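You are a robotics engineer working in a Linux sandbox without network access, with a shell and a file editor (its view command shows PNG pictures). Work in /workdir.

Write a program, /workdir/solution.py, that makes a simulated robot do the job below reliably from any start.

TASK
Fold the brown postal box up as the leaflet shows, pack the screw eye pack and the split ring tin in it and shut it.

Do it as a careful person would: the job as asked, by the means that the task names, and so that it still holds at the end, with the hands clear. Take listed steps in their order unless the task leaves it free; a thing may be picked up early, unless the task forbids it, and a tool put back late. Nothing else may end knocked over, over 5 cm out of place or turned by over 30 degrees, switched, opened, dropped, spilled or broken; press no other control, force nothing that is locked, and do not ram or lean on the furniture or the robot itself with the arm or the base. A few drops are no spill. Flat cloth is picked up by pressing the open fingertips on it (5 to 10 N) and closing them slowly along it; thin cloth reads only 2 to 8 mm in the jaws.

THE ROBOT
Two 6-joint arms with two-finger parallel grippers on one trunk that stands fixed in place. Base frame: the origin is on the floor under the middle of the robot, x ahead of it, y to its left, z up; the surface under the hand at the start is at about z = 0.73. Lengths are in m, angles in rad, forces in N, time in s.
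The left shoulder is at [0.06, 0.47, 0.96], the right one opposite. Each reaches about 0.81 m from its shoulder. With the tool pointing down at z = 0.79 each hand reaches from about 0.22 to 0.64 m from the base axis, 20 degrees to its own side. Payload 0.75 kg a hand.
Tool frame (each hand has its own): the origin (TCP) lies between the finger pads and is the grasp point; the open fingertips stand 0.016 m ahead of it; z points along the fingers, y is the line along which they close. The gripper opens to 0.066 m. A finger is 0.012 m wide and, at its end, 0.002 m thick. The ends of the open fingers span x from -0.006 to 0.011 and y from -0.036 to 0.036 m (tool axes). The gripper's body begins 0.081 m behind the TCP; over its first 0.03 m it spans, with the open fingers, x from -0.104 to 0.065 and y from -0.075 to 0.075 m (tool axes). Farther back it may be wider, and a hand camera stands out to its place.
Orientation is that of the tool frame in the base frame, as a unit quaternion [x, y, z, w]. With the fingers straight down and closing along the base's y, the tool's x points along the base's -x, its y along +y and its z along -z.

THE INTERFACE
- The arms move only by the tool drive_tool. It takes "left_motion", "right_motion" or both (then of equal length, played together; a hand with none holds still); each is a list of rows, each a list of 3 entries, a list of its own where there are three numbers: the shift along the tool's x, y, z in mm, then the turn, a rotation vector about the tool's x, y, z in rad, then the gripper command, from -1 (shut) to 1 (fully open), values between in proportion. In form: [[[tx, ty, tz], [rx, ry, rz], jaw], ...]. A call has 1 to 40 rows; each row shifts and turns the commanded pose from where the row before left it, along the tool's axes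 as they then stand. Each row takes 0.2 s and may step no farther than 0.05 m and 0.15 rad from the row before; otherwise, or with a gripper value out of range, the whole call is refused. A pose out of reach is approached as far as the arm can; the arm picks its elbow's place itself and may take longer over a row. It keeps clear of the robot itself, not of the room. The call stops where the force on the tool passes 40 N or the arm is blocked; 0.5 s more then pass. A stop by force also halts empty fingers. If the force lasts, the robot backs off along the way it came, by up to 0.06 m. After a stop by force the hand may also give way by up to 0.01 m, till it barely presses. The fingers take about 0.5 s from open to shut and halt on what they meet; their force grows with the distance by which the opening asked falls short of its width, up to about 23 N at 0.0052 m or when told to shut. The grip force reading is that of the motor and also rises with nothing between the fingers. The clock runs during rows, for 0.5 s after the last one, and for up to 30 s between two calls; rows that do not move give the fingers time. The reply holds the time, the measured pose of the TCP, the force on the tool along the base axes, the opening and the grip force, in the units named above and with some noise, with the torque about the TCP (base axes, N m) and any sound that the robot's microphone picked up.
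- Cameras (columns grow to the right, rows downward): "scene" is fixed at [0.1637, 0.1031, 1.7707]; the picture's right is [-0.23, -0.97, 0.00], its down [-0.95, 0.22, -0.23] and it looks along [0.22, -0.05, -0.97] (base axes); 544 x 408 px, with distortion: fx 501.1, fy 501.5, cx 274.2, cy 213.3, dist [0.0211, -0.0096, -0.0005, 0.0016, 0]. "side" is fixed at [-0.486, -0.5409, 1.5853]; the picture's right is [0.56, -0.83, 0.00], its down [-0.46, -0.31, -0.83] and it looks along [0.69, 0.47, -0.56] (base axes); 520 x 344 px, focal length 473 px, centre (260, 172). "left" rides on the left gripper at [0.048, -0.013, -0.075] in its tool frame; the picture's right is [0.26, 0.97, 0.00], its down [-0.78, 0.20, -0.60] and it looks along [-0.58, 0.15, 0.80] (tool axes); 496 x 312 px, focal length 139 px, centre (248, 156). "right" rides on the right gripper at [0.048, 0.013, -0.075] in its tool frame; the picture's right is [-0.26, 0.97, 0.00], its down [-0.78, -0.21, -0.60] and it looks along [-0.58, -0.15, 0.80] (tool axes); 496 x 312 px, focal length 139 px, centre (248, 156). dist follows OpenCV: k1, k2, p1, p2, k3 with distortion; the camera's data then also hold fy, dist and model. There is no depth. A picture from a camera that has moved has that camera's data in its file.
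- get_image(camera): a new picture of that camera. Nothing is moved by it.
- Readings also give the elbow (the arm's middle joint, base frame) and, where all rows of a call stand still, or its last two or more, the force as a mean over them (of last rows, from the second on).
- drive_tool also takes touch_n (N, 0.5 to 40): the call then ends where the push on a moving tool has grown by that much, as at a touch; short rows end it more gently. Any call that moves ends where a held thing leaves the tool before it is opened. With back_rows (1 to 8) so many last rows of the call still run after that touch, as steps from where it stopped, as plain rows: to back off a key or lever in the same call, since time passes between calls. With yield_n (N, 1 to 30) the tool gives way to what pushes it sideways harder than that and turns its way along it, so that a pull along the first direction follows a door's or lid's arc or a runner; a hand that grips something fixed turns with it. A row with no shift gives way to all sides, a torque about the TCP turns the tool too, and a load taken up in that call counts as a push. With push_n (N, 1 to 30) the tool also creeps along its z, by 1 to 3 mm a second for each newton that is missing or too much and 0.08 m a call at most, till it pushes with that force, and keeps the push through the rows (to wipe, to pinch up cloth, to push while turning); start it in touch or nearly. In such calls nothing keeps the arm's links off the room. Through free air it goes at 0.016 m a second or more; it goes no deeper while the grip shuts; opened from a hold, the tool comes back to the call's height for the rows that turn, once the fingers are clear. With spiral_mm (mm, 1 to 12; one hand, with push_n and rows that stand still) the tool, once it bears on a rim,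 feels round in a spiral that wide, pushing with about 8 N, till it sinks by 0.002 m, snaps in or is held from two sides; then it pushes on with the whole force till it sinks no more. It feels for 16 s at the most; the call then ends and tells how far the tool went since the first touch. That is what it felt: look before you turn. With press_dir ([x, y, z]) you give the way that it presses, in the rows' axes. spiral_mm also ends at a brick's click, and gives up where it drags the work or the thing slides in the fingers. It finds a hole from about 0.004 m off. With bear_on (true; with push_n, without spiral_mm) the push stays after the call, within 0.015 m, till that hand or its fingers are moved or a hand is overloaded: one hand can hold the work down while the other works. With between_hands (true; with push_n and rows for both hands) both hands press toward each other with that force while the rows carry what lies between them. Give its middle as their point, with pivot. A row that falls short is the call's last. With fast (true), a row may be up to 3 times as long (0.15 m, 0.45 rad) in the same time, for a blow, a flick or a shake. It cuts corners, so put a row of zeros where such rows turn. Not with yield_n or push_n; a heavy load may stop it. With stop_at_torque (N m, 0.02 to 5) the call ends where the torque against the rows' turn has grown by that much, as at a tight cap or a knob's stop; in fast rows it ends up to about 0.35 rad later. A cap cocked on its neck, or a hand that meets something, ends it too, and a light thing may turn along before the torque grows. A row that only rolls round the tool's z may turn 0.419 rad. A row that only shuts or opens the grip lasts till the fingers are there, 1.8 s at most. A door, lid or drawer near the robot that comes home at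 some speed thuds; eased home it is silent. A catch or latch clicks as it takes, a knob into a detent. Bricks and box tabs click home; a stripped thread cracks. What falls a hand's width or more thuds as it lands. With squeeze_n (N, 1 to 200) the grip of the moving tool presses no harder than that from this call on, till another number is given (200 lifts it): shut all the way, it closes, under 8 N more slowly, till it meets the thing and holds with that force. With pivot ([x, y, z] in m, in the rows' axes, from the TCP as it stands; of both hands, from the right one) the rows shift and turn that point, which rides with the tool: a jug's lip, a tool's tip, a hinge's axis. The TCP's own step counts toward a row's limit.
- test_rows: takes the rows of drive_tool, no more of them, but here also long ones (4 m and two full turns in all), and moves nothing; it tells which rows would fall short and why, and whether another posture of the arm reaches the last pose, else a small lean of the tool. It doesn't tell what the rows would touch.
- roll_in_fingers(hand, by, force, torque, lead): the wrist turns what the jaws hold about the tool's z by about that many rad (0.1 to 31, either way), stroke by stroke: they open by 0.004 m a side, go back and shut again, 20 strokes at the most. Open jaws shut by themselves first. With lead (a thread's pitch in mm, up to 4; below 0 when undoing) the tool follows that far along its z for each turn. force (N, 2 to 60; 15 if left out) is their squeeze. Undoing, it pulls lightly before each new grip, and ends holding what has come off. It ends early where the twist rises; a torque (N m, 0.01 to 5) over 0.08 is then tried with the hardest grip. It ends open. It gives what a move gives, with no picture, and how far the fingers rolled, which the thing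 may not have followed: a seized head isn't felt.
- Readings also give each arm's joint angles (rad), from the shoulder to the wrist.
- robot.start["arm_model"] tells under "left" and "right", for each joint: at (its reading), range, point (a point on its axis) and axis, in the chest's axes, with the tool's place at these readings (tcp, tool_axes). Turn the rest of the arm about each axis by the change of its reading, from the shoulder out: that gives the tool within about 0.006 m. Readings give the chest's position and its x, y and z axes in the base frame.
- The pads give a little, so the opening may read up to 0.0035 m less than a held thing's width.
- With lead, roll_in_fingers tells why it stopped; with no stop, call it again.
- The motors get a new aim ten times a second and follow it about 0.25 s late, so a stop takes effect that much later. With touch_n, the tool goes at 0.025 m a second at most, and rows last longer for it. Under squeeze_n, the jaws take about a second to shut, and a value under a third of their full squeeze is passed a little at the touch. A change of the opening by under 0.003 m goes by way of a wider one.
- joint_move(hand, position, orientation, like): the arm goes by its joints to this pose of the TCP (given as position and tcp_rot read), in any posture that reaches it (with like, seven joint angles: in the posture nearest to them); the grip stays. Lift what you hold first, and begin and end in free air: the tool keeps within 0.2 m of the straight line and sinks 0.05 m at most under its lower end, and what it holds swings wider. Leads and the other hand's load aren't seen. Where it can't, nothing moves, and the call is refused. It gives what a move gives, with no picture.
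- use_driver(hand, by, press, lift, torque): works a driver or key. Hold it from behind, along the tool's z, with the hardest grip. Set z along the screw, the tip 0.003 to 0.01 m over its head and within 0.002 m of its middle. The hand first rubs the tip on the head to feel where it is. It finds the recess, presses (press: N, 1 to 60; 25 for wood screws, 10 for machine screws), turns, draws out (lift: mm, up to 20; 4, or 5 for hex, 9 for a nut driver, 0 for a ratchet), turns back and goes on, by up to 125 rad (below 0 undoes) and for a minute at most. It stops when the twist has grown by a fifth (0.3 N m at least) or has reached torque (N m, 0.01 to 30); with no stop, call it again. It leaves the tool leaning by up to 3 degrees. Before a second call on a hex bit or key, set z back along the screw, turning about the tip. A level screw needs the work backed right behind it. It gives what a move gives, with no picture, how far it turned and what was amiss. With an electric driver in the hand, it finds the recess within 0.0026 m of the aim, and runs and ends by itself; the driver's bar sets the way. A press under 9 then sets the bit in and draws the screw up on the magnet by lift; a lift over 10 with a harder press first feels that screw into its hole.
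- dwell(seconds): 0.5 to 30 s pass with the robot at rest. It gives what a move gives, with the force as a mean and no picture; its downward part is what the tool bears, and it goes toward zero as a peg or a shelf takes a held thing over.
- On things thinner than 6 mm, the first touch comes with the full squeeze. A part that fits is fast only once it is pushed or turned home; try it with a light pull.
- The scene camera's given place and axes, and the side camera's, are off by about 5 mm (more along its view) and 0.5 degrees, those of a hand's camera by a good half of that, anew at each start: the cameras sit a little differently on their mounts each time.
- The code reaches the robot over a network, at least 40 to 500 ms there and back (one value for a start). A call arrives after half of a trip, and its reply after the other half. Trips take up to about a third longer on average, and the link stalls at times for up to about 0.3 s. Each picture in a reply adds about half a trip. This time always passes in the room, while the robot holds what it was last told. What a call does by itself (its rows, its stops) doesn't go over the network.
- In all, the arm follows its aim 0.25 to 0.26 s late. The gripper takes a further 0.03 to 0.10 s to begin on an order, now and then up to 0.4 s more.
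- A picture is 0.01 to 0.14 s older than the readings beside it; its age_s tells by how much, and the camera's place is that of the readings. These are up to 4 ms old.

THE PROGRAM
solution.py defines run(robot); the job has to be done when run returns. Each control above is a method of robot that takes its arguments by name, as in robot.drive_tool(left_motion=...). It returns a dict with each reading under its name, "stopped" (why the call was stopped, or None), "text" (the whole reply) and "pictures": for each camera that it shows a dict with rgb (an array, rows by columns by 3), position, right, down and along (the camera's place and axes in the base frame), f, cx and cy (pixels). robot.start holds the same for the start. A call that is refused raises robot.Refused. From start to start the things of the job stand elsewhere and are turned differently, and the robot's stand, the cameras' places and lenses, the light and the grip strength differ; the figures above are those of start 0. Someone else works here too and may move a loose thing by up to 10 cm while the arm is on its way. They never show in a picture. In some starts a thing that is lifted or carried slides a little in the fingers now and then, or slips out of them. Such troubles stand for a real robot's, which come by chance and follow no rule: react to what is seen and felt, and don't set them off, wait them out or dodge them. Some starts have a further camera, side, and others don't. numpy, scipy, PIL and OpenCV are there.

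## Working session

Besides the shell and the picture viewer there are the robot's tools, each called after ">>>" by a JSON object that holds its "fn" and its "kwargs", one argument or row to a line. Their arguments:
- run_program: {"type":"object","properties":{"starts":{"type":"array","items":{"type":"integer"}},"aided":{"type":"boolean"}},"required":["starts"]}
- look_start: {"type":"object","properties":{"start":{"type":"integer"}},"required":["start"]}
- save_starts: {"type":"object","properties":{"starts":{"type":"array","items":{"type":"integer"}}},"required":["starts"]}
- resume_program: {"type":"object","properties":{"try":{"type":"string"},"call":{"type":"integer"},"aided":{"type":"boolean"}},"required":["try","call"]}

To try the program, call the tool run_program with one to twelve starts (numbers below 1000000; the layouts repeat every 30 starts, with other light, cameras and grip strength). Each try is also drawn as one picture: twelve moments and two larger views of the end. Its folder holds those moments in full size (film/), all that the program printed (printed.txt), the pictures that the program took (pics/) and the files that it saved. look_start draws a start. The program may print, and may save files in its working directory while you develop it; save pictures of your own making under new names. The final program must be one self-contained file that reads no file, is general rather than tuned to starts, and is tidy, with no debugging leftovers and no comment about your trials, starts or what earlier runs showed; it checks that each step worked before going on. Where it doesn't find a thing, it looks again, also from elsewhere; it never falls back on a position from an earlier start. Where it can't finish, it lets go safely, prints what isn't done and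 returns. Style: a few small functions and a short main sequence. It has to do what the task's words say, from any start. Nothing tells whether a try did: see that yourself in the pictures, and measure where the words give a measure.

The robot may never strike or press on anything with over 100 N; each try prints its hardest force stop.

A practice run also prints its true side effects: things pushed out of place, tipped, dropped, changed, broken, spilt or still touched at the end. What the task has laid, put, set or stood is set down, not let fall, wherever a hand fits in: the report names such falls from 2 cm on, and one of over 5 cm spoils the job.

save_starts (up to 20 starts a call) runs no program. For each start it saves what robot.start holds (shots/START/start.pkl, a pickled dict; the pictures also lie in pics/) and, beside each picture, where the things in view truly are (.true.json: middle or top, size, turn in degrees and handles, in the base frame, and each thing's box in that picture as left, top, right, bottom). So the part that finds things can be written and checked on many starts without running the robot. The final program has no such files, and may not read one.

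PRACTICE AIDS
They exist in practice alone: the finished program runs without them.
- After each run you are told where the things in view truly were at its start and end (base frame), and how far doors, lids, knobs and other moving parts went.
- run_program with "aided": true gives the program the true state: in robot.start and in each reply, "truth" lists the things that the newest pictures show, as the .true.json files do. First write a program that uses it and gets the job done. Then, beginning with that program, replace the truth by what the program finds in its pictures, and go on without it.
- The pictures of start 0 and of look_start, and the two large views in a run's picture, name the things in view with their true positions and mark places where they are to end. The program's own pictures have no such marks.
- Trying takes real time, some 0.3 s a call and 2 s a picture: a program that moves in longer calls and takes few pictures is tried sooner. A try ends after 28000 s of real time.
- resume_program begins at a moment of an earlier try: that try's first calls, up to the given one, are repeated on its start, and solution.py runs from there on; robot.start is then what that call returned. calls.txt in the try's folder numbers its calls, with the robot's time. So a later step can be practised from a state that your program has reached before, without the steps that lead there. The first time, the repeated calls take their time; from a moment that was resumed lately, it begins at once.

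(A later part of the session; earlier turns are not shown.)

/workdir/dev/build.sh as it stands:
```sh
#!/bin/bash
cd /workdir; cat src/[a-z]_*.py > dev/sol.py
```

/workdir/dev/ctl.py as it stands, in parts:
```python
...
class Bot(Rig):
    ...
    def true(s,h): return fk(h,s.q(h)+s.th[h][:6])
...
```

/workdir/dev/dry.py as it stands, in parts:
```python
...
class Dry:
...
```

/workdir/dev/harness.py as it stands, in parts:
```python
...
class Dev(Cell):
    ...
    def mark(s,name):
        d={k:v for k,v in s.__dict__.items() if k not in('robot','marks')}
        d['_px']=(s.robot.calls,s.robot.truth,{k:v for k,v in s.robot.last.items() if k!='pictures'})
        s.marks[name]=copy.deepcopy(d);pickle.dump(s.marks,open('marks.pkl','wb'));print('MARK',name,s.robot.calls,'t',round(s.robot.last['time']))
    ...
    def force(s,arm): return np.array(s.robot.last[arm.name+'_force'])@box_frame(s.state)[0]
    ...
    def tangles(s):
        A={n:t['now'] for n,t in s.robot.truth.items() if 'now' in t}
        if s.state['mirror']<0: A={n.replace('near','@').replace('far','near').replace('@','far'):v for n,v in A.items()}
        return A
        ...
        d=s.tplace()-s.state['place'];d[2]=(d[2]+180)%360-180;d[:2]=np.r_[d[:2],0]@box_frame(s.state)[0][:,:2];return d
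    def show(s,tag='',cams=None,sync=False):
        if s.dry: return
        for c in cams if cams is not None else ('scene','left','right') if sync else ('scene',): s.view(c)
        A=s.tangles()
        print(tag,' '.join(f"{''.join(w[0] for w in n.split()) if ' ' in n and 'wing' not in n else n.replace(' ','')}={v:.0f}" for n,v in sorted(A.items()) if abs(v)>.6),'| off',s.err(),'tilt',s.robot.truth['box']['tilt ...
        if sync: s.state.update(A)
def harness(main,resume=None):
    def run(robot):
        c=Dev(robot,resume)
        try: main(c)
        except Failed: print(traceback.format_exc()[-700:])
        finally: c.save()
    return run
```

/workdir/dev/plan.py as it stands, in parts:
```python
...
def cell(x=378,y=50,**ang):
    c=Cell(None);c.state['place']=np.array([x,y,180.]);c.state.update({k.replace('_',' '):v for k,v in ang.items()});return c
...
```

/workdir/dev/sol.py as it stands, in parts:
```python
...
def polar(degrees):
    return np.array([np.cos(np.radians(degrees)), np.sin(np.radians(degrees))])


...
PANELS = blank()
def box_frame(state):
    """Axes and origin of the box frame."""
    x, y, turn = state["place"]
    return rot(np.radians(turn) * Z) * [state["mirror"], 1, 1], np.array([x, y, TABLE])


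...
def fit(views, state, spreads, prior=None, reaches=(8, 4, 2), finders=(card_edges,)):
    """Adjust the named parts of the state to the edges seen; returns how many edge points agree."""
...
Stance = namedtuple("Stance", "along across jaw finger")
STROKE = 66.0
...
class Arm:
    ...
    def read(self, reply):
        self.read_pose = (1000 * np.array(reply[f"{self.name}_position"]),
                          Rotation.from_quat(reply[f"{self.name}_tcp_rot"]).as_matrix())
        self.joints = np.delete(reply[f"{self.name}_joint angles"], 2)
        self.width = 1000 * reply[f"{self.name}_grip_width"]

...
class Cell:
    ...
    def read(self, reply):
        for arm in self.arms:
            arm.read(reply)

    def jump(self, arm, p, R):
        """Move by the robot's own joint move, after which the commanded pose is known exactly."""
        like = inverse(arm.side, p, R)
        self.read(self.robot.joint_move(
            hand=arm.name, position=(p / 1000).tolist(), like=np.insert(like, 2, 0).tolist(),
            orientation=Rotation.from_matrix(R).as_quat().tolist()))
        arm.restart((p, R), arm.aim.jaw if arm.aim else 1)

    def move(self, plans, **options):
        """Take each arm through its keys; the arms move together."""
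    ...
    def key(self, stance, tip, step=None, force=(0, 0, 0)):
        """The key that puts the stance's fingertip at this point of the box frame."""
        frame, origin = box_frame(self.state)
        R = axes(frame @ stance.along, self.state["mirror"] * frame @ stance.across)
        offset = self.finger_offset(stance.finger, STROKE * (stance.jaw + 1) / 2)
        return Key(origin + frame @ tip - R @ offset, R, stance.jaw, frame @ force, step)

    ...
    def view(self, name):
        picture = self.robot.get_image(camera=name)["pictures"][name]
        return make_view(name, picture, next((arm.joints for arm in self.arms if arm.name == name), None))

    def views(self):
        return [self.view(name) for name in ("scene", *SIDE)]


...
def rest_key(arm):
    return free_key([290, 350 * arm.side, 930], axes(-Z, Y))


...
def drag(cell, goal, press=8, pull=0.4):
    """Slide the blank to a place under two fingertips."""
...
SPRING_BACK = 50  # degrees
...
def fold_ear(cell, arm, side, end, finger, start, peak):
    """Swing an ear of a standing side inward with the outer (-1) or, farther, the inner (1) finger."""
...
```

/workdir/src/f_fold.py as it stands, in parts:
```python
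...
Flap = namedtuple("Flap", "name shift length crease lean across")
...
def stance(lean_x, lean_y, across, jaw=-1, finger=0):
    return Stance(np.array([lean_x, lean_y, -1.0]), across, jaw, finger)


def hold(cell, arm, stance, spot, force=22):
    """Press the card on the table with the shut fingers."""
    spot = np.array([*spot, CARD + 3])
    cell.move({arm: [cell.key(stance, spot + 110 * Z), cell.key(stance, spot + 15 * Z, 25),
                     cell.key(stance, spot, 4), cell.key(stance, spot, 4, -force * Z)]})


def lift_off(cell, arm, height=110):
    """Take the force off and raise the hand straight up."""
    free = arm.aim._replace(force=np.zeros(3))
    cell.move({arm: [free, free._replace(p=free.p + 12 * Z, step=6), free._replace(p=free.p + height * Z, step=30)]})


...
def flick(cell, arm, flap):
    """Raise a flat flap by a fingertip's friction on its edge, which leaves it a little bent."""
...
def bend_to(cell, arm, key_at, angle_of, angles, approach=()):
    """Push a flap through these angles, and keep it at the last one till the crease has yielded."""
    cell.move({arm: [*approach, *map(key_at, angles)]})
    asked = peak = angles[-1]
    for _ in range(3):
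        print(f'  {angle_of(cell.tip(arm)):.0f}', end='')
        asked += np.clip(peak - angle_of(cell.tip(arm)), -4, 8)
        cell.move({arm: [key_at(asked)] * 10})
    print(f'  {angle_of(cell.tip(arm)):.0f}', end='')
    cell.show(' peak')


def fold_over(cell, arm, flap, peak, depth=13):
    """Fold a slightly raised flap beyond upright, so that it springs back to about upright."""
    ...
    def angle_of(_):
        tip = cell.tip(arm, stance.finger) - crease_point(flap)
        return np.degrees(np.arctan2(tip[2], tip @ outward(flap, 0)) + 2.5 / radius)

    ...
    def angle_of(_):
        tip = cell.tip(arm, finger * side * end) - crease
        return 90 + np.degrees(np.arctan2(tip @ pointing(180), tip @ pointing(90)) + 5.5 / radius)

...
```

>>> {"fn": "resume_program", "kwargs": {
  "try": "027_start21",
  "call": 123,
  "aided": true
}}

```text
start 21: the program ran to its end; ended at 335 s after 47 calls; force stops 1, the hardest at 51 N; side effects: post box is still touched; post box inner is still touched; picture: runs/035_start21/film.png
truly, at the start (base frame, m): brown postal box middle [0.38, 0.053, 0.731], turned -175.0 degrees; screw eye pack middle [0.415, 0.415, 0.738], turned 89.0 degrees; brown postal box inside top [0.38, 0.051, 0.733], turned -175.0 degrees; split ring tin middle [0.426, -0.306, 0.738], turned 172.0 degrees; brown postal box inner wall middle [0.366, 0.214, 0.731], turned to -0.0 degrees (shut 90.0, open 0.0); brown postal box wall top middle [0.369, 0.181, 0.731], turned to -0.0 degrees (shut 90.0, open 0.0); brown postal box front wall middle [0.372, 0.149, 0.731], turned to -0.0 degrees (shut 90.0, open 0.0); brown postal box lid middle [0.396, -0.134, 0.731], turned to -0.0 degrees (shut 90.0, open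 0.0); brown postal box back wall middle [0.388, -0.043, 0.731], turned to -0.0 degrees (shut 90.0, open 0.0); brown postal box right lid wing middle [0.283, -0.147, 0.731], turned to 0.0 degrees (shut 90.0, open 0.0); brown postal box right back ear middle [0.262, -0.051, 0.731], turned to 0.0 degrees (shut 90.0, open 0.0); brown postal box right front ear middle [0.246, 0.134, 0.731], turned to -0.0 degrees (shut 90.0, open 0.0); brown postal box left front ear middle [0.497, 0.156, 0.731], turned to -0.0 degrees (shut 90.0, open 0.0); brown postal box lid flap middle [0.404, -0.22, 0.731], turned to -0.0 degrees (shut 90.0, open 0.0); brown postal box right side middle [0.254, 0.042, 0.731], turned to -0.0 degrees (shut 90.0, open 0.0); brown postal box left lid wing middle [0.51, -0.127, 0.731], turned to 0.0 degrees (shut 90.0, open 0.0)
truly, at the end (base frame, m): brown postal box middle [0.423, 0.005, 0.731], turned 177.0 degrees; screw eye pack middle [0.415, 0.415, 0.738], turned 89.0 degrees; brown postal box inside top [0.423, 0.003, 0.733], turned 177.0 degrees; split ring tin middle [0.426, -0.322, 0.738], turned 168.0 degrees; brown postal box inner wall middle [0.425, 0.028, 0.798], turned to 24.6 degrees (shut 90.0, open 0.0); brown postal box wall top middle [0.426, 0.06, 0.792], turned to 47.6 degrees (shut 90.0, open 0.0); brown postal box front wall middle [0.427, 0.067, 0.761], turned to 98.5 degrees (shut 90.0, open 0.0); brown postal box back wall middle [0.418, -0.091, 0.732], turned to 0.1 degrees (shut 90.0, open 0.0); brown postal box right back ear middle [0.343, -0.056, 0.768], turned to 86.3 degrees (shut 90.0, open 0.0); brown postal box left back ear middle [0.496, -0.065, 0.768], turned to 85.3 degrees (shut 90.0, open 0.0); brown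 postal box left front ear middle [0.509, 0.043, 0.766], turned to 132.9 degrees (shut 90.0, open 0.0); brown postal box right front ear middle [0.342, 0.053, 0.766], turned to 132.6 degrees (shut 90.0, open 0.0); brown postal box right side middle [0.319, 0.011, 0.76], turned to 74.2 degrees (shut 90.0, open 0.0); brown postal box left side middle [0.528, -0.001, 0.76], turned to 73.9 degrees (shut 90.0, open 0.0); brown postal box lid middle [0.413, -0.182, 0.732], turned to -0.2 degrees (shut 90.0, open 0.0); brown postal box right lid wing middle [0.299, -0.179, 0.732], turned to 0.1 degrees (shut 90.0, open 0.0)
truly, parts that move: brown postal box inner wall turns from 90 (shut) to 0 (open) degrees: -0 at the start, -0 to 24.7 on the way, 24.6 at the end; brown postal box wall top turns from 90 (shut) to 0 (open) degrees: -0 at the start, -0.3 to 48.8 on the way, 47.6 at the end; brown postal box front wall turns from 90 (shut) to 0 (open) degrees: -0 at the start, -0 to 99.5 on the way, 98.5 at the end; brown postal box lid turns from 90 (shut) to 0 (open) degrees: -0 at the start, -0.2 to -0 on the way, -0.2 at the end; brown postal box back wall turns from 90 (shut) to 0 (open) degrees: -0 at the start, -0 to 0.2 on the way, 0.1 at the end; brown postal box right lid wing turns from 90 (shut) to 0 (open) degrees: 0 at the start, 0 to 0.2 on the way, 0.1 at the end; brown postal box right back ear turns from 90 (shut) to 0 (open) degrees: 0 at the start, -10.1 to 153 on the way, 86.3 at the end; brown postal box right front ear turns from 90 (shut) to 0 (open) degrees: -0 at the start, -10.1 to 133.5 on the way, 132.6 at the end
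  118  118  118  115 peak fbe=85 fs=81 nbe=86 nfe=114 ns=78 | off [-4.2 -4.3  1.2] tilt 0
ear fbe=85 fs=81 nbe=86 nfe=67 ns=78 | off [-4.2 -4.3  1.2] tilt 0
  115  120  119  116 peak fbe=85 ffe=112 fs=76 nbe=86 nfe=67 ns=78 | off [-4.2 -4.3  1.2] tilt 0
ear fbe=85 ffe=66 fs=76 nbe=86 nfe=67 ns=78 | off [-4.2 -4.3  1.2] tilt 0
fit fbe=85 ffe=66 fs=76 nbe=86 nfe=67 ns=78 | off [-5.6 -5.3  1.1] tilt 0
flick fbe=85 ffe=66 fs=69 fw=22 nbe=86 nfe=67 ns=70 | off [-5.7 -4.3  1.1] tilt 0
MARK flick 154 t 318
5 [   3.  -139.1   74.9] 0 [ 1.2 -3.1 -5.6] [45, 5, 4, 69, 68, 68, 67]
10 [  0.9 -72.5 112.8] 0 [ 9.1 -8.   1.6] [81, 6, 6, 67, 66, 86, 86]
15 [ -0.  -34.7  99.1] 46 [  8.8 -12.7   2.7] [98, 13, 11, 68, 67, 110, 109]
17 [ -4.2 -26.3  89. ] 55 [  7.4 -11.8   5.7] [98, 27, 14, 67, 67, 114, 114]
19 [ -2.8 -19.2  75.9] 58 [-4.8  3.8 10.3] [99, 47, 15, 71, 71, 127, 127]
22 [ -3.3 -17.5  71.7] 52 [ 2.1  1.1 24.3] [99, 49, 19, 74, 74, 132, 132]
24 [ -3.3 -17.1  70.4] 42 [ 7.3 -1.  35.7] [100, 47, 24, 74, 74, 134, 134]
  ! 170 stopped in row 2 (left hand): the force on the tool passed its limit at 51 N (the readings are from after the stop); the commanded pose is now the measured one []
Traceback (most recent call last):
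  File "/workdir/dev/harness.py", line 56, in run
    try: main(c)
         ~~~~^^^
  File "solution.py", line 18, in main
    c.move({F:ks[i:j]},squeeze_n=10);st(j)
    ~~~~~~^^^^^^^^^^^^^^^^^^^^^^^^^^
  File "/workdir/dev/sol.py", line 534, in move
    raise Stopped(reply["stopped"])
sol.Stopped: stopped in row 2 (left hand): the force on the tool passed its limit at 51 N (the readings are from after the stop); the commanded pose is now the measured one
```

```bash
cd /workdir
cat > src/g_roll.py <<'E'
def roll_keys(cell, start):
    """Keys that raise the front wall with the inner finger and roll the inner wall over and down."""
    foot, keys = PANELS["front wall"].hinge, []

    def up(angle):
        return polar(angle) @ [-Y, Z]

    def add(tip, tilt, width, force):
        pose = Stance(-up(90 - tilt), -Y, 2 * width / STROKE - 1, -1)
        keys.append(cell.key(pose, tip, 30, force))

    for angle in np.linspace(start, 90, 10):
        tilt, depth = np.interp(angle, [30, 90], [44, 28]), np.interp(angle, [60, 90], [20, 11])
        tip = foot + 123 * up(angle) - depth * up(max(angle, 115 - tilt)) - 3 * up(angle + 90)
        add(np.maximum(tip, [-np.inf, -np.inf, 6]), tilt, 0,
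            2 * min(1, (angle - start) / SPRING_BACK) * up(angle + 90) - 3 * np.clip((70 - angle) / 40, 0, 1) * up(angle))
    path = [(93, roll, 47) for roll in range(10, 71, 10)] + [(90, 76, 45), (87, 80, 44), (84, 84, 43)]
    path += [(np.interp(roll, [110, 170], [84, 89]), roll, np.interp(roll, [110, 180], [43, 52])) for roll in range(90, 181, 10)]
    for wall, roll, radius in path:
        top = foot + 59 * up(wall)
        tip = top + 6.5 * up(wall + roll / 2) + radius * up(wall + roll) - 2.5 * up(wall + roll + 90)
        width = min(roll, tip[1] - top[1] + np.interp(roll, [100, 150, 180], [14, 3, 1]))
        push = np.interp(roll, [0, 130, 170], [2, 5, 0]) * up(wall + roll + 90)
        add(tip, np.interp(roll, [0, 70], [28, 0]), width, push - np.interp(roll, [120, 170], [0, 6]) * Z)
    return keys


E
cat > solution.py <<'E'
import sys; sys.path.insert(0,'/workdir/dev')
from harness import *
def main(c):
    F,B=c.front,c.back
    ks=roll_keys(c,c.state['front wall']);k=ks[0]._replace(p=ks[0].p-14*box_frame(c.state)[0][:,1])
    c.move({F:[k._replace(p=k.p+90*Z,step=None),k._replace(step=20)]})
    def st(t):
        c.view('scene');A=c.tangles()
        print(t,c.tip(F,-1),round(F.width),c.force(F),[round(A[n]) for n in('front wall','wall top','inner wall','near side','far side','near front ear','far front ear')])
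    for i,j in ((0,14),(14,17),(17,20),(20,22),(22,24),(24,26),(26,28),(28,30)):
        c.move({F:ks[i:j]},squeeze_n=10);st(j)
    c.mark('down')
    c.move({F:[ks[-1]._replace(jaw=-1)]*4});st('pinch');c.mark('pinch')
run=harness(main,('027_start21','flick'))
E
python3 dev/dry.py 21
```

```text
dry ok 23 s
```

>>> {"fn": "resume_program", "kwargs": {
  "try": "027_start21",
  "call": 158,
  "aided": true
}}

```text
start 21: the program ran to its end; ended at 349 s after 19 calls; force stops 0; side effects: post box is still touched; post box front is still touched; post box inner is still touched; picture: runs/036_start21/film.png
truly, at the start (base frame, m): brown postal box middle [0.38, 0.053, 0.731], turned -175.0 degrees; screw eye pack middle [0.415, 0.415, 0.738], turned 89.0 degrees; brown postal box inside top [0.38, 0.051, 0.733], turned -175.0 degrees; split ring tin middle [0.426, -0.306, 0.738], turned 172.0 degrees; brown postal box inner wall middle [0.366, 0.214, 0.731], turned to -0.0 degrees (shut 90.0, open 0.0); brown postal box wall top middle [0.369, 0.181, 0.731], turned to -0.0 degrees (shut 90.0, open 0.0); brown postal box front wall middle [0.372, 0.149, 0.731], turned to -0.0 degrees (shut 90.0, open 0.0); brown postal box lid middle [0.396, -0.134, 0.731], turned to -0.0 degrees (shut 90.0, open 0.0); brown postal box back wall middle [0.388, -0.043, 0.731], turned to -0.0 degrees (shut 90.0, open 0.0); brown postal box right lid wing middle [0.283, -0.147, 0.731], turned to 0.0 degrees (shut 90.0, open 0.0); brown postal box right back ear middle [0.262, -0.051, 0.731], turned to 0.0 degrees (shut 90.0, open 0.0); brown postal box right front ear middle [0.246, 0.134, 0.731], turned to -0.0 degrees (shut 90.0, open 0.0); brown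 postal box left front ear middle [0.497, 0.156, 0.731], turned to -0.0 degrees (shut 90.0, open 0.0); brown postal box lid flap middle [0.404, -0.22, 0.731], turned to -0.0 degrees (shut 90.0, open 0.0); brown postal box right side middle [0.254, 0.042, 0.731], turned to -0.0 degrees (shut 90.0, open 0.0); brown postal box left lid wing middle [0.51, -0.127, 0.731], turned to 0.0 degrees (shut 90.0, open 0.0)
truly, at the end (base frame, m): brown postal box middle [0.424, 0.006, 0.731], turned 177.0 degrees; screw eye pack middle [0.415, 0.415, 0.738], turned 89.0 degrees; brown postal box inside top [0.424, 0.004, 0.733], turned 177.0 degrees; split ring tin middle [0.426, -0.321, 0.738], turned 167.0 degrees; brown postal box inner wall middle [0.427, 0.058, 0.768], turned to 111.6 degrees (shut 90.0, open 0.0); brown postal box front wall middle [0.427, 0.072, 0.761], turned to 89.4 degrees (shut 90.0, open 0.0); brown postal box wall top middle [0.427, 0.07, 0.793], turned to 49.0 degrees (shut 90.0, open 0.0); brown postal box back wall middle [0.418, -0.09, 0.731], turned to 0.1 degrees (shut 90.0, open 0.0); brown postal box left front ear middle [0.496, 0.065, 0.763], turned to 89.5 degrees (shut 90.0, open 0.0); brown postal box right front ear middle [0.358, 0.073, 0.763], turned to 89.5 degrees (shut 90.0, open 0.0); brown postal box right back ear middle [0.351, -0.055, 0.763], turned to 86.3 degrees (shut 90.0, open 0.0); brown postal box left back ear middle [0.489, -0.064, 0.763], turned to 85.4 degrees (shut 90.0, open 0.0); brown postal box right side middle [0.325, 0.011, 0.761], turned to 86.4 degrees (shut 90.0, open 0.0); brown postal box left side middle [0.522, 0.0, 0.761], turned to 86.4 degrees (shut 90.0, open 0.0); brown postal box lid middle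 [0.413, -0.181, 0.732], turned to -0.1 degrees (shut 90.0, open 0.0); brown postal box right lid wing middle [0.299, -0.178, 0.732], turned to 0.1 degrees (shut 90.0, open 0.0)
truly, parts that move: brown postal box inner wall turns from 90 (shut) to 0 (open) degrees: -0 at the start, -0 to 111.6 on the way, 111.6 at the end; brown postal box wall top turns from 90 (shut) to 0 (open) degrees: -0 at the start, -0.2 to 54.1 on the way, 49 at the end; brown postal box front wall turns from 90 (shut) to 0 (open) degrees: -0 at the start, -0 to 92.7 on the way, 89.4 at the end; brown postal box lid turns from 90 (shut) to 0 (open) degrees: -0 at the start, -0.1 to -0 on the way, -0.1 at the end; brown postal box back wall turns from 90 (shut) to 0 (open) degrees: -0 at the start, -0 to 0.1 on the way, 0.1 at the end; brown postal box right lid wing turns from 90 (shut) to 0 (open) degrees: 0 at the start, 0 to 0.1 on the way, 0.1 at the end; brown postal box right back ear turns from 90 (shut) to 0 (open) degrees: 0 at the start, 0 to 86.3 on the way, 86.3 at the end; brown postal box right front ear turns from 90 (shut) to 0 (open) degrees: -0 at the start, -0 to 104.2 on the way, 89.5 at the end
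14 [  1.5 -28.5 105.3] 40 [  9.2 -10.1   4.6] [93, 24, 14, 79, 80, 103, 106]
17 [  1.  -10.9  84.3] 63 [ 7.4 -9.8  4.4] [92, 51, 15, 80, 80, 104, 104]
20 [  1.8 -21.   83.1] 60 [-10.7  12.3   2.3] [89, 54, 14, 80, 81, 98, 98]
22 [  1.7 -21.9  66. ] 62 [ 4.9 -2.6  7.8] [86, 51, 44, 82, 82, 94, 89]
24 [  1.8 -18.6  54.9] 57 [ 0.4  2.  12. ] [91, 36, 72, 84, 82, 99, 95]
26 [  0.1 -23.   41.4] 46 [-1.2  5.3 15. ] [90, 34, 94, 84, 83, 92, 92]
28 [ -1.1 -25.2  31.1] 40 [-3.6  7.6 17.7] [89, 36, 103, 84, 84, 89, 89]
30 [ -0.3 -30.1  26. ] 34 [-4.5 10.5  4.8] [89, 40, 106, 85, 85, 90, 90]
MARK down 175 t 347
pinch [  0.2 -38.5  18.5] 26 [-0.7  4.4 13. ] [89, 48, 111, 86, 86, 90, 90]
MARK pinch 177 t 348
```

```bash
cd /workdir
python3 - <<'E'
s=open('src/f_fold.py').read()
s=s.replace("    cell.show(' peak')","    print(cell.force(arm),end='');cell.show(' peak')")
open('src/f_fold.py','w').write(s)
E
cat > solution.py <<'E'
import sys; sys.path.insert(0,'/workdir/dev')
from harness import *
def main(c):
    F,B=c.front,c.back
    HB=stance(0,-.6,np.r_[polar(150),0]);fl=Flap('far side',0,59,126,.6,-X)
    hold(c,B,HB,(45,25))
    flick(c,F,fl);c.state['far side']=12;c.show('flick',sync=True)
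    for peak in (138,138,146,154):
        fold_over(c,F,fl,peak);c.state['far side']=80;c.show('fold');c.state['far side']=c.tangles()['far side']
run=harness(main,('023_start21','drag'))
E
python3 dev/dry.py 21
```

```text
dry ok 93 s
  flick:721/land:710 left leaflet -3
  main:7/flick:722 left leaflet -1
  fold_over:758/land:710 left leaflet -3
  fold_over:759/bend_to:729 left leaflet -0
```

>>> {"fn": "resume_program", "kwargs": {
  "try": "023_start21",
  "call": 40,
  "aided": true
}}

```text
start 21: the program ran to its end; ended at 153 s after 39 calls; force stops 0; side effects: post box is still touched; picture: runs/037_start21/film.png
truly, at the start (base frame, m): brown postal box middle [0.38, 0.053, 0.731], turned -175.0 degrees; screw eye pack middle [0.415, 0.415, 0.738], turned 89.0 degrees; brown postal box inside top [0.38, 0.051, 0.733], turned -175.0 degrees; split ring tin middle [0.426, -0.306, 0.738], turned 172.0 degrees; brown postal box inner wall middle [0.366, 0.214, 0.731], turned to -0.0 degrees (shut 90.0, open 0.0); brown postal box wall top middle [0.369, 0.181, 0.731], turned to -0.0 degrees (shut 90.0, open 0.0); brown postal box front wall middle [0.372, 0.149, 0.731], turned to -0.0 degrees (shut 90.0, open 0.0); brown postal box lid middle [0.396, -0.134, 0.731], turned to -0.0 degrees (shut 90.0, open 0.0); brown postal box back wall middle [0.388, -0.043, 0.731], turned to -0.0 degrees (shut 90.0, open 0.0); brown postal box right lid wing middle [0.283, -0.147, 0.731], turned to 0.0 degrees (shut 90.0, open 0.0); brown postal box right back ear middle [0.262, -0.051, 0.731], turned to 0.0 degrees (shut 90.0, open 0.0); brown postal box right front ear middle [0.246, 0.134, 0.731], turned to -0.0 degrees (shut 90.0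, open 0.0); brown postal box left front ear middle [0.497, 0.156, 0.731], turned to -0.0 degrees (shut 90.0, open 0.0); brown postal box lid flap middle [0.404, -0.22, 0.731], turned to -0.0 degrees (shut 90.0, open 0.0); brown postal box right side middle [0.254, 0.042, 0.731], turned to -0.0 degrees (shut 90.0, open 0.0); brown postal box left lid wing middle [0.51, -0.127, 0.731], turned to 0.0 degrees (shut 90.0, open 0.0)
truly, at the end (base frame, m): brown postal box middle [0.377, 0.055, 0.731], turned -176.0 degrees; screw eye pack middle [0.415, 0.415, 0.738], turned 89.0 degrees; brown postal box inside top [0.377, 0.053, 0.733], turned -176.0 degrees; split ring tin middle [0.426, -0.306, 0.738], turned 172.0 degrees; brown postal box back wall middle [0.383, -0.041, 0.732], turned to 0.2 degrees (shut 90.0, open 0.0); brown postal box left side middle [0.474, 0.061, 0.761], turned to 88.4 degrees (shut 90.0, open 0.0); brown postal box right side middle [0.251, 0.047, 0.732], turned to 0.2 degrees (shut 90.0, open 0.0); brown postal box right back ear middle [0.257, -0.046, 0.732], turned to 0.2 degrees (shut 90.0, open 0.0); brown postal box left front ear middle [0.477, 0.153, 0.761], turned to -18.2 degrees (shut 90.0, open 0.0); brown postal box left back ear middle [0.489, -0.029, 0.761], turned to -18.2 degrees (shut 90.0, open 0.0); brown postal box front wall middle [0.371, 0.151, 0.732], turned to 0.1 degrees (shut 90.0, open 0.0); brown postal box right front ear middle [0.245, 0.139, 0.732], turned to -0.0 degrees (shut 90.0, open 0.0); brown postal box lid middle [0.389, -0.132, 0.732], turned to -0.2 degrees (shut 90.0, open 0.0); brown postal box right lid wing middle [0.276, -0.143, 0.732], turned to 0.1 degrees (shut 90.0, open 0.0); brown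 postal box wall top middle [0.369, 0.184, 0.732], turned to -0.1 degrees (shut 90.0, open 0.0); brown postal box inner wall middle [0.366, 0.216, 0.732], turned to 0.2 degrees (shut 90.0, open 0.0)
truly, parts that move: brown postal box inner wall turns from 90 (shut) to 0 (open) degrees: -0 at the start, -0 to 0.2 on the way, 0.2 at the end; brown postal box wall top turns from 90 (shut) to 0 (open) degrees: -0 at the start, -0.1 to -0 on the way, -0.1 at the end; brown postal box front wall turns from 90 (shut) to 0 (open) degrees: -0 at the start, -0.1 to 0.4 on the way, 0.1 at the end; brown postal box lid turns from 90 (shut) to 0 (open) degrees: -0 at the start, -0.2 to -0 on the way, -0.2 at the end; brown postal box back wall turns from 90 (shut) to 0 (open) degrees: -0 at the start, -0 to 0.2 on the way, 0.2 at the end; brown postal box right lid wing turns from 90 (shut) to 0 (open) degrees: 0 at the start, 0 to 0.1 on the way, 0.1 at the end; brown postal box right back ear turns from 90 (shut) to 0 (open) degrees: 0 at the start, 0 to 0.2 on the way, 0.2 at the end; brown postal box right front ear turns from 90 (shut) to 0 (open) degrees: -0 at the start, -0 to -0 on the way, -0 at the end
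flick fs=12 | off [-1.2 -6.   1.3] tilt 0
  135  139  139  140[-6.1  0.3  6.1] peak fbe=-8 ffe=-8 fs=139 | off [-0.3 -7.   2.3] tilt 0
fold fbe=-1 ffe=-1 fs=81 | off [-0.3 -7.   2.3] tilt 0
  138  139  141  140[ 1.1 -3.4  6.3] peak fbe=-7 ffe=-7 fs=138 | off [-0.3 -7.   2.3] tilt 0
fold fbe=-1 ffe=-1 fs=82 | off [-0.3 -7.   2.3] tilt 0
  140  142  144  144[-3.4  0.2 12. ] peak fbe=-20 ffe=-20 fs=144 | off [-0.3 -7.   2.3] tilt 0
fold fbe=-6 ffe=-6 fs=85 | off [-0.3 -7.   2.3] tilt 0
  143  146  147  150[-0.  -3.6 19.1] peak fbe=-40 ffe=-40 fs=150 | off [-0.3 -7.   2.3] tilt 0
fold fbe=-18 ffe=-18 fs=88 | off [-0.3 -7.   2.3] tilt 0
```

```bash
cd /workdir
python3 - <<'E'
import json,glob,numpy as np
for s in range(30):
    tr=json.load(open(f'shots/{s}/pics/000_scene.true.json'));tr=tr if isinstance(tr,list) else tr.get('things',tr)
    d={t['name']:t for t in tr}
    if s==0: print([ (k,v) for k,v in d.items() if 'leaf' in k],[k for k in d if 'postal box' not in k])
    f=lambda n:(lambda t:f"{t['centre'][0]*1000:4.0f} {t['centre'][1]*1000:4.0f} {t['yaw']:4.0f}")(d[n]) if n in d else '      -       '
    print(f'{s:2d}',f('brown postal box'),'|',f('postal box leaflet'),'|',f('screw eye pack'),'|',f('split ring tin'))
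E
```

```text
[] ['screw eye pack', 'split ring tin']
 0  361    2  156 |       -        |  524  358 -108 |  426 -312   93
 1  377   70  143 |       -        |  389  380   12 |  360 -341  138
 2  422    3 -169 |       -        |  512  301  114 |  315 -342 -164
 3  346  -12  147 |       -        |  490  289 -160 |  265 -452  176
 4  376   18  156 |       -        |  290  317  154 |  355 -351  132
 5  357   70  168 |       -        |  509  510   95 |  528 -200 -164
 6  445   43 -177 |       -        |  574  325  117 |  596 -470 -129
 7  466   82  153 |       -        |  556  329 -127 |  505 -369  -57
 8  371   -5 -168 |  716  -83  -91 |  432  257  -32 |  485 -409  -39
 9  456  118  165 |       -        |  575  368   87 |  418 -327  156
10  409   73  163 |       -        |  305  428  178 |  472 -349 -176
11  427  125  162 |       -        |  395  385 -117 |  399 -333   66
12  355   42  156 |       -        |  463  329 -134 |  540 -373  176
13  408  139  149 |       -        |  413  425  171 |  419 -308  171
14  314  -60  -30 |       -        |  464  271  -25 |  422 -434   95
15  296  157 -158 |       -        |  447  468  174 |  457 -283  106
16  477   19  176 |       -        |  443  464   44 |  621 -257 -159
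17  456 -148 -176 |       -        |  603  249  -59 |  592 -484 -175
18  344   38  141 |       -        |  530  330   -1 |  502 -263  158
19  368  -52 -159 |       -        |  452  212  -67 |  489 -520  -19
20  361    4 -160 |       -        |  416  246  157 |  346 -395   97
21  380   53 -175 |       -        |  415  415   89 |  426 -306  172
22  383  -65 -165 |       -        |  539  360   12 |  407 -507  -11
23  408  -35  178 |       -        |  581  319  157 |  571 -411   77
24  362  104 -147 |       -        |  473  420  161 |  381 -340  137
25  398   70  170 |       -        |  562  374   75 |  381 -452 -156
26  352    9  170 |       -        |  525  376  -55 |  424 -403  -24
27  371  -42  163 |       -        |  517  419   68 |  284 -363 -138
28  433 -140   23 |       -        |  499  270   83 |  386 -368 -101
29  350  151 -167 |       -        |  274  394 -147 |  427 -341  -53
```

```bash
cd /workdir; cat > dev/stage.py <<'E'
# run one stage offline from a given state and list the clearances
import sys; sys.path.insert(0,'/workdir/dev')
from plan import *
import harness,sol,io,contextlib
sol.give=lambda *a:np.zeros(6);harness.Dev.dry=True
D=Dry(21)
SIDES={'near side':88,'far side':88}
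EARS={**SIDES,**{f'{a} {b} ear':87 for a in('near','far') for b in('front','back')}}
TRAY={**EARS,'front wall':90,'wall top':81,'inner wall':99,'near front ear':90,'far front ear':90}
def stage(fn,place,angles={},skip=('q5x100',)):
    D.warn={};D.t=0;c=harness.Dev(D);c.state.update(angles);c.state['place']=np.array(place,float);D.cal=True
    for a in c.arms: k=rest_key(a);c.jump(a,k.p,k.R)
    try:
        with contextlib.redirect_stdout(io.StringIO()): fn(c)
    except Failed as e: return 'FAILED '+str(e)
    by={}
    for (w,k),v in D.warn.items(): by[k]=min(by.get(k,1e9),v)
    return '; '.join(f'{k} {v:.0f}' for k,v in by.items())
def V(a): return np.r_[polar(a),0]
E
cat > tmp/p4.py <<'E'
import sys; sys.path.insert(0,'/workdir/dev')
from stage import *
HB=stance(0,-.6,V(150));HF=stance(0,.6,V(30))
def side(name,x,lean):
    def f(c):
        fl=Flap(name,0,59,126,lean,-X);hold(c,c.back,HB,(x,25));flick(c,c.front,fl);c.state[name]=12;fold_over(c,c.front,fl,152)
    return f
def ears(end):
    def f(c):
        arm,oth,H=((c.back,c.front,HF) if end>0 else (c.front,c.back,HB));hold(c,oth,H,(0,-45*end),15)
        for s in(1,-1): fold_ear(c,arm,s,end,-1,-48,115);fold_ear(c,arm,s,end,1,10,150)
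    return f
def roll(c):
    hold(c,c.back,stance(0,-1.05,V(120)),(0,25),24);flick(c,c.front,Flap('front wall',0,123,190,0,-Y));c.move({c.front:roll_keys(c,15)})
for pl in ((418,0,174),(385,20,180),(385,0,180),(375,50,180),(390,30,174)):
    print(pl)
    for n,f,A in (('far',side('far side',45,.6),{}),('near',side('near side',-45,.4),{}),('back ears',ears(1),SIDES),('front ears',ears(-1),SIDES),('roll',roll,EARS)):
        print('   ',n,':',stage(f,pl,A))
E
time python3 tmp/p4.py
```

```text
(418, 0, 174)
    far : FAILED a hand cannot reach [548.  -8. 834.]
    near : hands 17
    back ears : right near back ear 1; right near side 2; right far back ear 1; right far side 2
    front ears : left near front ear 1; left near side 2; left leaflet -17; left far front ear 1; left far side 2
    roll : 
(385, 20, 180)
    far : left limit 1; left leaflet -13
    near : left plate -2; hands 17
    back ears : right near back ear 1; right near side 2; right far back ear 1; right far side 2
    front ears : left near front ear 1; left near side 2; left far front ear 1; left far side 2
    roll : 
(385, 0, 180)
    far : FAILED a hand cannot take its pose at [515.   6. 787.]
    near : left plate -2; hands 17
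    back ears : right near back ear 1; right near side 2; right far back ear 1; right far side 2
    front ears : left near front ear 1; left near side 2; left far front ear 1; left far side 2
    roll : 
(375, 50, 180)
    far : left leaflet -3
    near : left plate -11; left q5x100 21; hands 17
    back ears : right plate 22; right near back ear 1; right near side 2; right far back ear 1; right far side 2
    front ears : left plate 22; left near front ear 1; left near side 2; left far front ear 1; left far side 2
    roll : 
(390, 30, 174)
    far : FAILED a hand cannot reach [520.  22. 834.]
    near : left plate 5; hands 17
    back ears : right plate 20; right near back ear 1; right near side 2; right far back ear 1; right far side 2
    front ears : left near front ear 1; left near side 2; left far front ear 1; left far side 2
    roll : 
real	0m19.985s
user	0m19.938s
sys	0m0.119s
```

```bash
cd /workdir; cat tmp/t_leaf.py; python3 tmp/t_leaf.py | tail -32; python3 - <<'E'
import json,glob
for f in glob.glob('/workdir/shots/*/pics/*.true.json'):
    tr=json.load(open(f));tr=tr if isinstance(tr,list) else tr.get('things',tr)
    for t in tr:
        if 'leaflet' in t['name']: print(f.split('/')[3],{k:v for k,v in t.items() if k in('centre','size','yaw','tilt')})
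E
```

```text
import sys,pickle; sys.path.insert(0,'/workdir/dev')
from sol import *
from PIL import Image,ImageDraw
M=Image.new('RGB',(5*300,6*150))
for s in range(30):
    st=pickle.load(open(f'shots/{s}/start.pkl','rb'));S=new_state();v=make_view('scene',st['pictures']['scene'])
    im=from_above(v,S,v.rgb,0)[::-1].transpose(1,0,2)[::-1]   # up = +x, right = -y
    im=Image.fromarray(np.clip(im*1.2,0,255).astype(np.uint8));d=ImageDraw.Draw(im)
    for x,c in((550,'red'),(590,'yellow')): r=(896-x)/4;d.line([(137,r),(237,r)],fill=c)
    im=im.crop((37,35,337,185));ImageDraw.Draw(im).text((2,2),str(s),fill='white');M.paste(im,((s%5)*300,(s//5)*150))
M.save('tmp/m.png')
8 {'centre': [0.716, -0.083, 0.863], 'size': [0.42, 0.193, 0.265], 'yaw': -91.0, 'tilt': 0}
8 {'centre': [0.716, -0.083, 0.863], 'size': [0.42, 0.193, 0.265], 'yaw': -91.0, 'tilt': 0}
8 {'centre': [0.716, -0.083, 0.863], 'size': [0.42, 0.193, 0.265], 'yaw': -91.0, 'tilt': 0}
8 {'centre': [0.716, -0.083, 0.863], 'size': [0.42, 0.193, 0.265], 'yaw': -91.0, 'tilt': 0}
```

View /workdir/tmp/m.png

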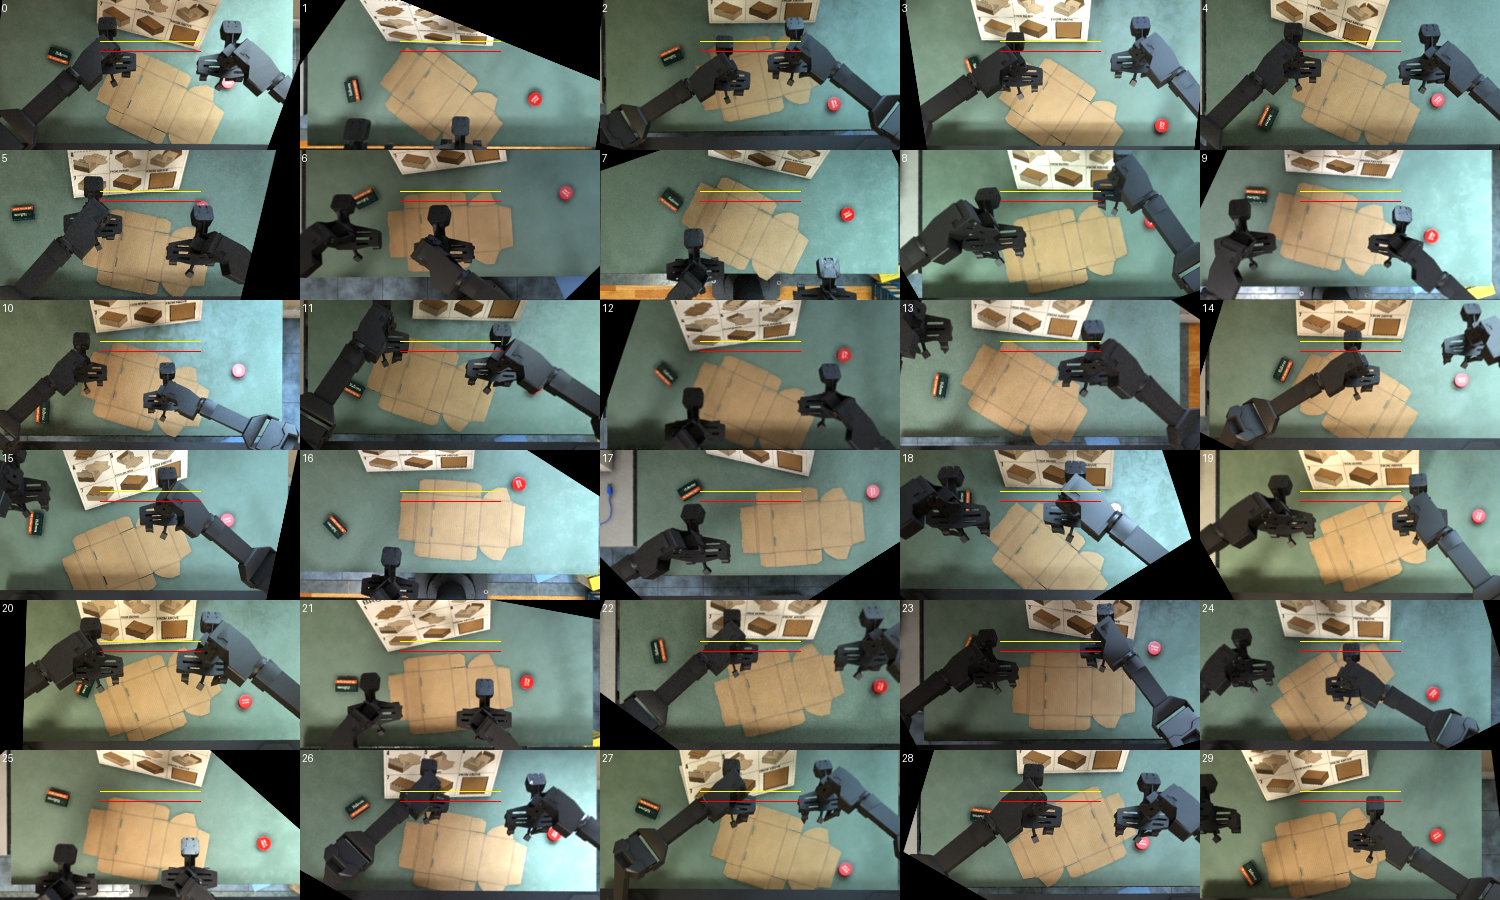

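```bash
cd /workdir; python3 - <<'E'
s=open('src/f_fold.py').read()
s=s.replace("print(cell.force(arm),end='');cell.show(' peak')","cell.peak(arm)")
s=s.replace("""        print(f'  {angle_of(cell.tip(arm)):.0f}', end='')
        asked""","        asked").replace("""    print(f'  {angle_of(cell.tip(arm)):.0f}', end='')\n""","")
s+='''def square_up(cell, arm, side):
    """Nudge a standing side inward, so that its crease's friction keeps it upright."""
    pose, tip = stance(0, 0.45, X), np.array([100 * side, -35, 48])
    cell.move({arm: [cell.key(pose, tip + shift, step) for shift, step in (
        ([20 * side, 0, 45], None), ([20 * side, 0, 0], 20), ([-5 * side, 0, 0], 4), ([-5 * side, 0, 0], 4),
        ([12 * side, 0, 0], 8), ([12 * side, 0, 45], 20))]})


'''
open('src/f_fold.py','w').write(s)
s=open('dev/harness.py').read()
s=s.replace("    def show(s","    def peak(s,arm): pass\n    def show(s")
open('dev/harness.py','w').write(s)
E
cat > solution.py <<'E'
import sys; sys.path.insert(0,'/workdir/dev')
from harness import *
def V(a): return np.r_[polar(a),0]
def place(c,sp=(10,10,3),r=(12,6,3,2)): fit(c.views(),c.state,{'place':list(sp)},reaches=r)
def rest(c): c.move({a:[rest_key(a)] for a in c.arms})
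def main(c):
    F,B=c.front,c.back
    HB=stance(0,-.6,V(150));HF=stance(0,.6,V(30))
    for name,x,lean,goal in(('far side',45,.6,(418,0,174)),('near side',-45,.4,(385,20,180))):
        fl=Flap(name,0,59,126,lean,-X);hold(c,B,HB,(x,25))
        for i in range(3):
            flick(c,F,fl);c.state[name]=12;c.show('flick',sync=True)
            if c.state[name]>8: break
        fold_over(c,F,fl,152);c.state[name]=88;c.show('fold',sync=True)
        lift_off(c,B);drag(c,np.array(goal,float));place(c,(30,30,10),(20,12,6,3,2));c.show('dragged',())
    c.mark('sides')
    for end,(arm,oth,H) in ((1,(B,F,HF)),(-1,(F,B,HB))):
        rest(c);hold(c,oth,H,(0,-45*end),15)
        for s in (1,-1):
            n=('near' if s>0 else 'far')+(' back ear' if end>0 else ' front ear')
            fold_ear(c,arm,s,end,-1,-48,115);c.state[n]=65;fold_ear(c,arm,s,end,1,25,152);c.state[n]=90;c.show('ear',sync=True)
        if end<0:
            for s in(1,-1): square_up(c,F,s)
            c.show('square',sync=True)
        lift_off(c,oth);rest(c);place(c);c.mark(f'ears{end}')
    hold(c,B,stance(0,-1.05,V(120)),(0,25),24)
    flick(c,F,Flap('front wall',0,123,190,0,-Y));c.state['front wall']=13;c.show('flick',sync=True);c.mark('flick')
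    ks=roll_keys(c,c.state['front wall']);k=ks[0]._replace(p=ks[0].p-14*box_frame(c.state)[0][:,1])
    c.move({F:[k._replace(p=k.p+90*Z,step=None),k._replace(step=20)]})
    def st(t):
        c.view('scene');A=c.tangles()
        print(t,c.tip(F,-1),round(F.width),c.force(F),[round(A[n]) for n in('front wall','wall top','inner wall','near side','far side','near front ear','far front ear')])
    for i,j in ((0,17),(17,20),(20,22),(22,24),(24,26),(26,28),(28,30)):
        c.move({F:ks[i:j]},squeeze_n=200);st(j)
    c.mark('down')
    c.move({F:[ks[-1]._replace(jaw=-1)]*4});st('pinch');c.mark('pinch')
run=harness(main,('023_start21','drag'))
E
python3 dev/dry.py 21
```

```text
dry ok 322 s
  flick:721/land:710 left leaflet -3
  main:12/flick:722 left leaflet -1
  fold_over:756/land:710 left leaflet -2
  fold_over:757/bend_to:729 hands 18
  fold_over:757/bend_to:733 hands 18
  main:14/fold_over:758 hands 18
  fold_ear:780/bend_to:729 right near back ear 1; right near side 2; right far back ear 1; right far side 2; left near front ear 1; left near side 2; left far front ear 1; left far side 2
  fold_ear:780/bend_to:733 right near side 3; right near back ear 3; right far side 2; right far back ear 3; left near side 3; left near front ear 3; left far side 2; left far front ear 3
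  main:21/fold_ear:781 right near side 2; right near back ear 1; right far side 2; right far back ear 1; left near side 2; left near front ear 2; left far side 2; left far front ear 2
  main:23/square_up:787 left plate 20
```

```bash
cd /workdir; sed -i 's/pose, tip = stance(0, 0.45, X), np.array(\[100 \* side, -35, 48\])/pose, tip = stance(0, 0.3, -Y), np.array([106 * side, -35, 48])/' src/f_fold.py; python3 dev/dry.py 21 | grep -v fold_ear
```

```text
dry ok 324 s
  flick:721/land:710 left leaflet -3
  main:12/flick:722 left leaflet -1
  fold_over:756/land:710 left leaflet -2
  fold_over:757/bend_to:729 hands 18
  fold_over:757/bend_to:733 hands 18
  main:14/fold_over:758 hands 18
```

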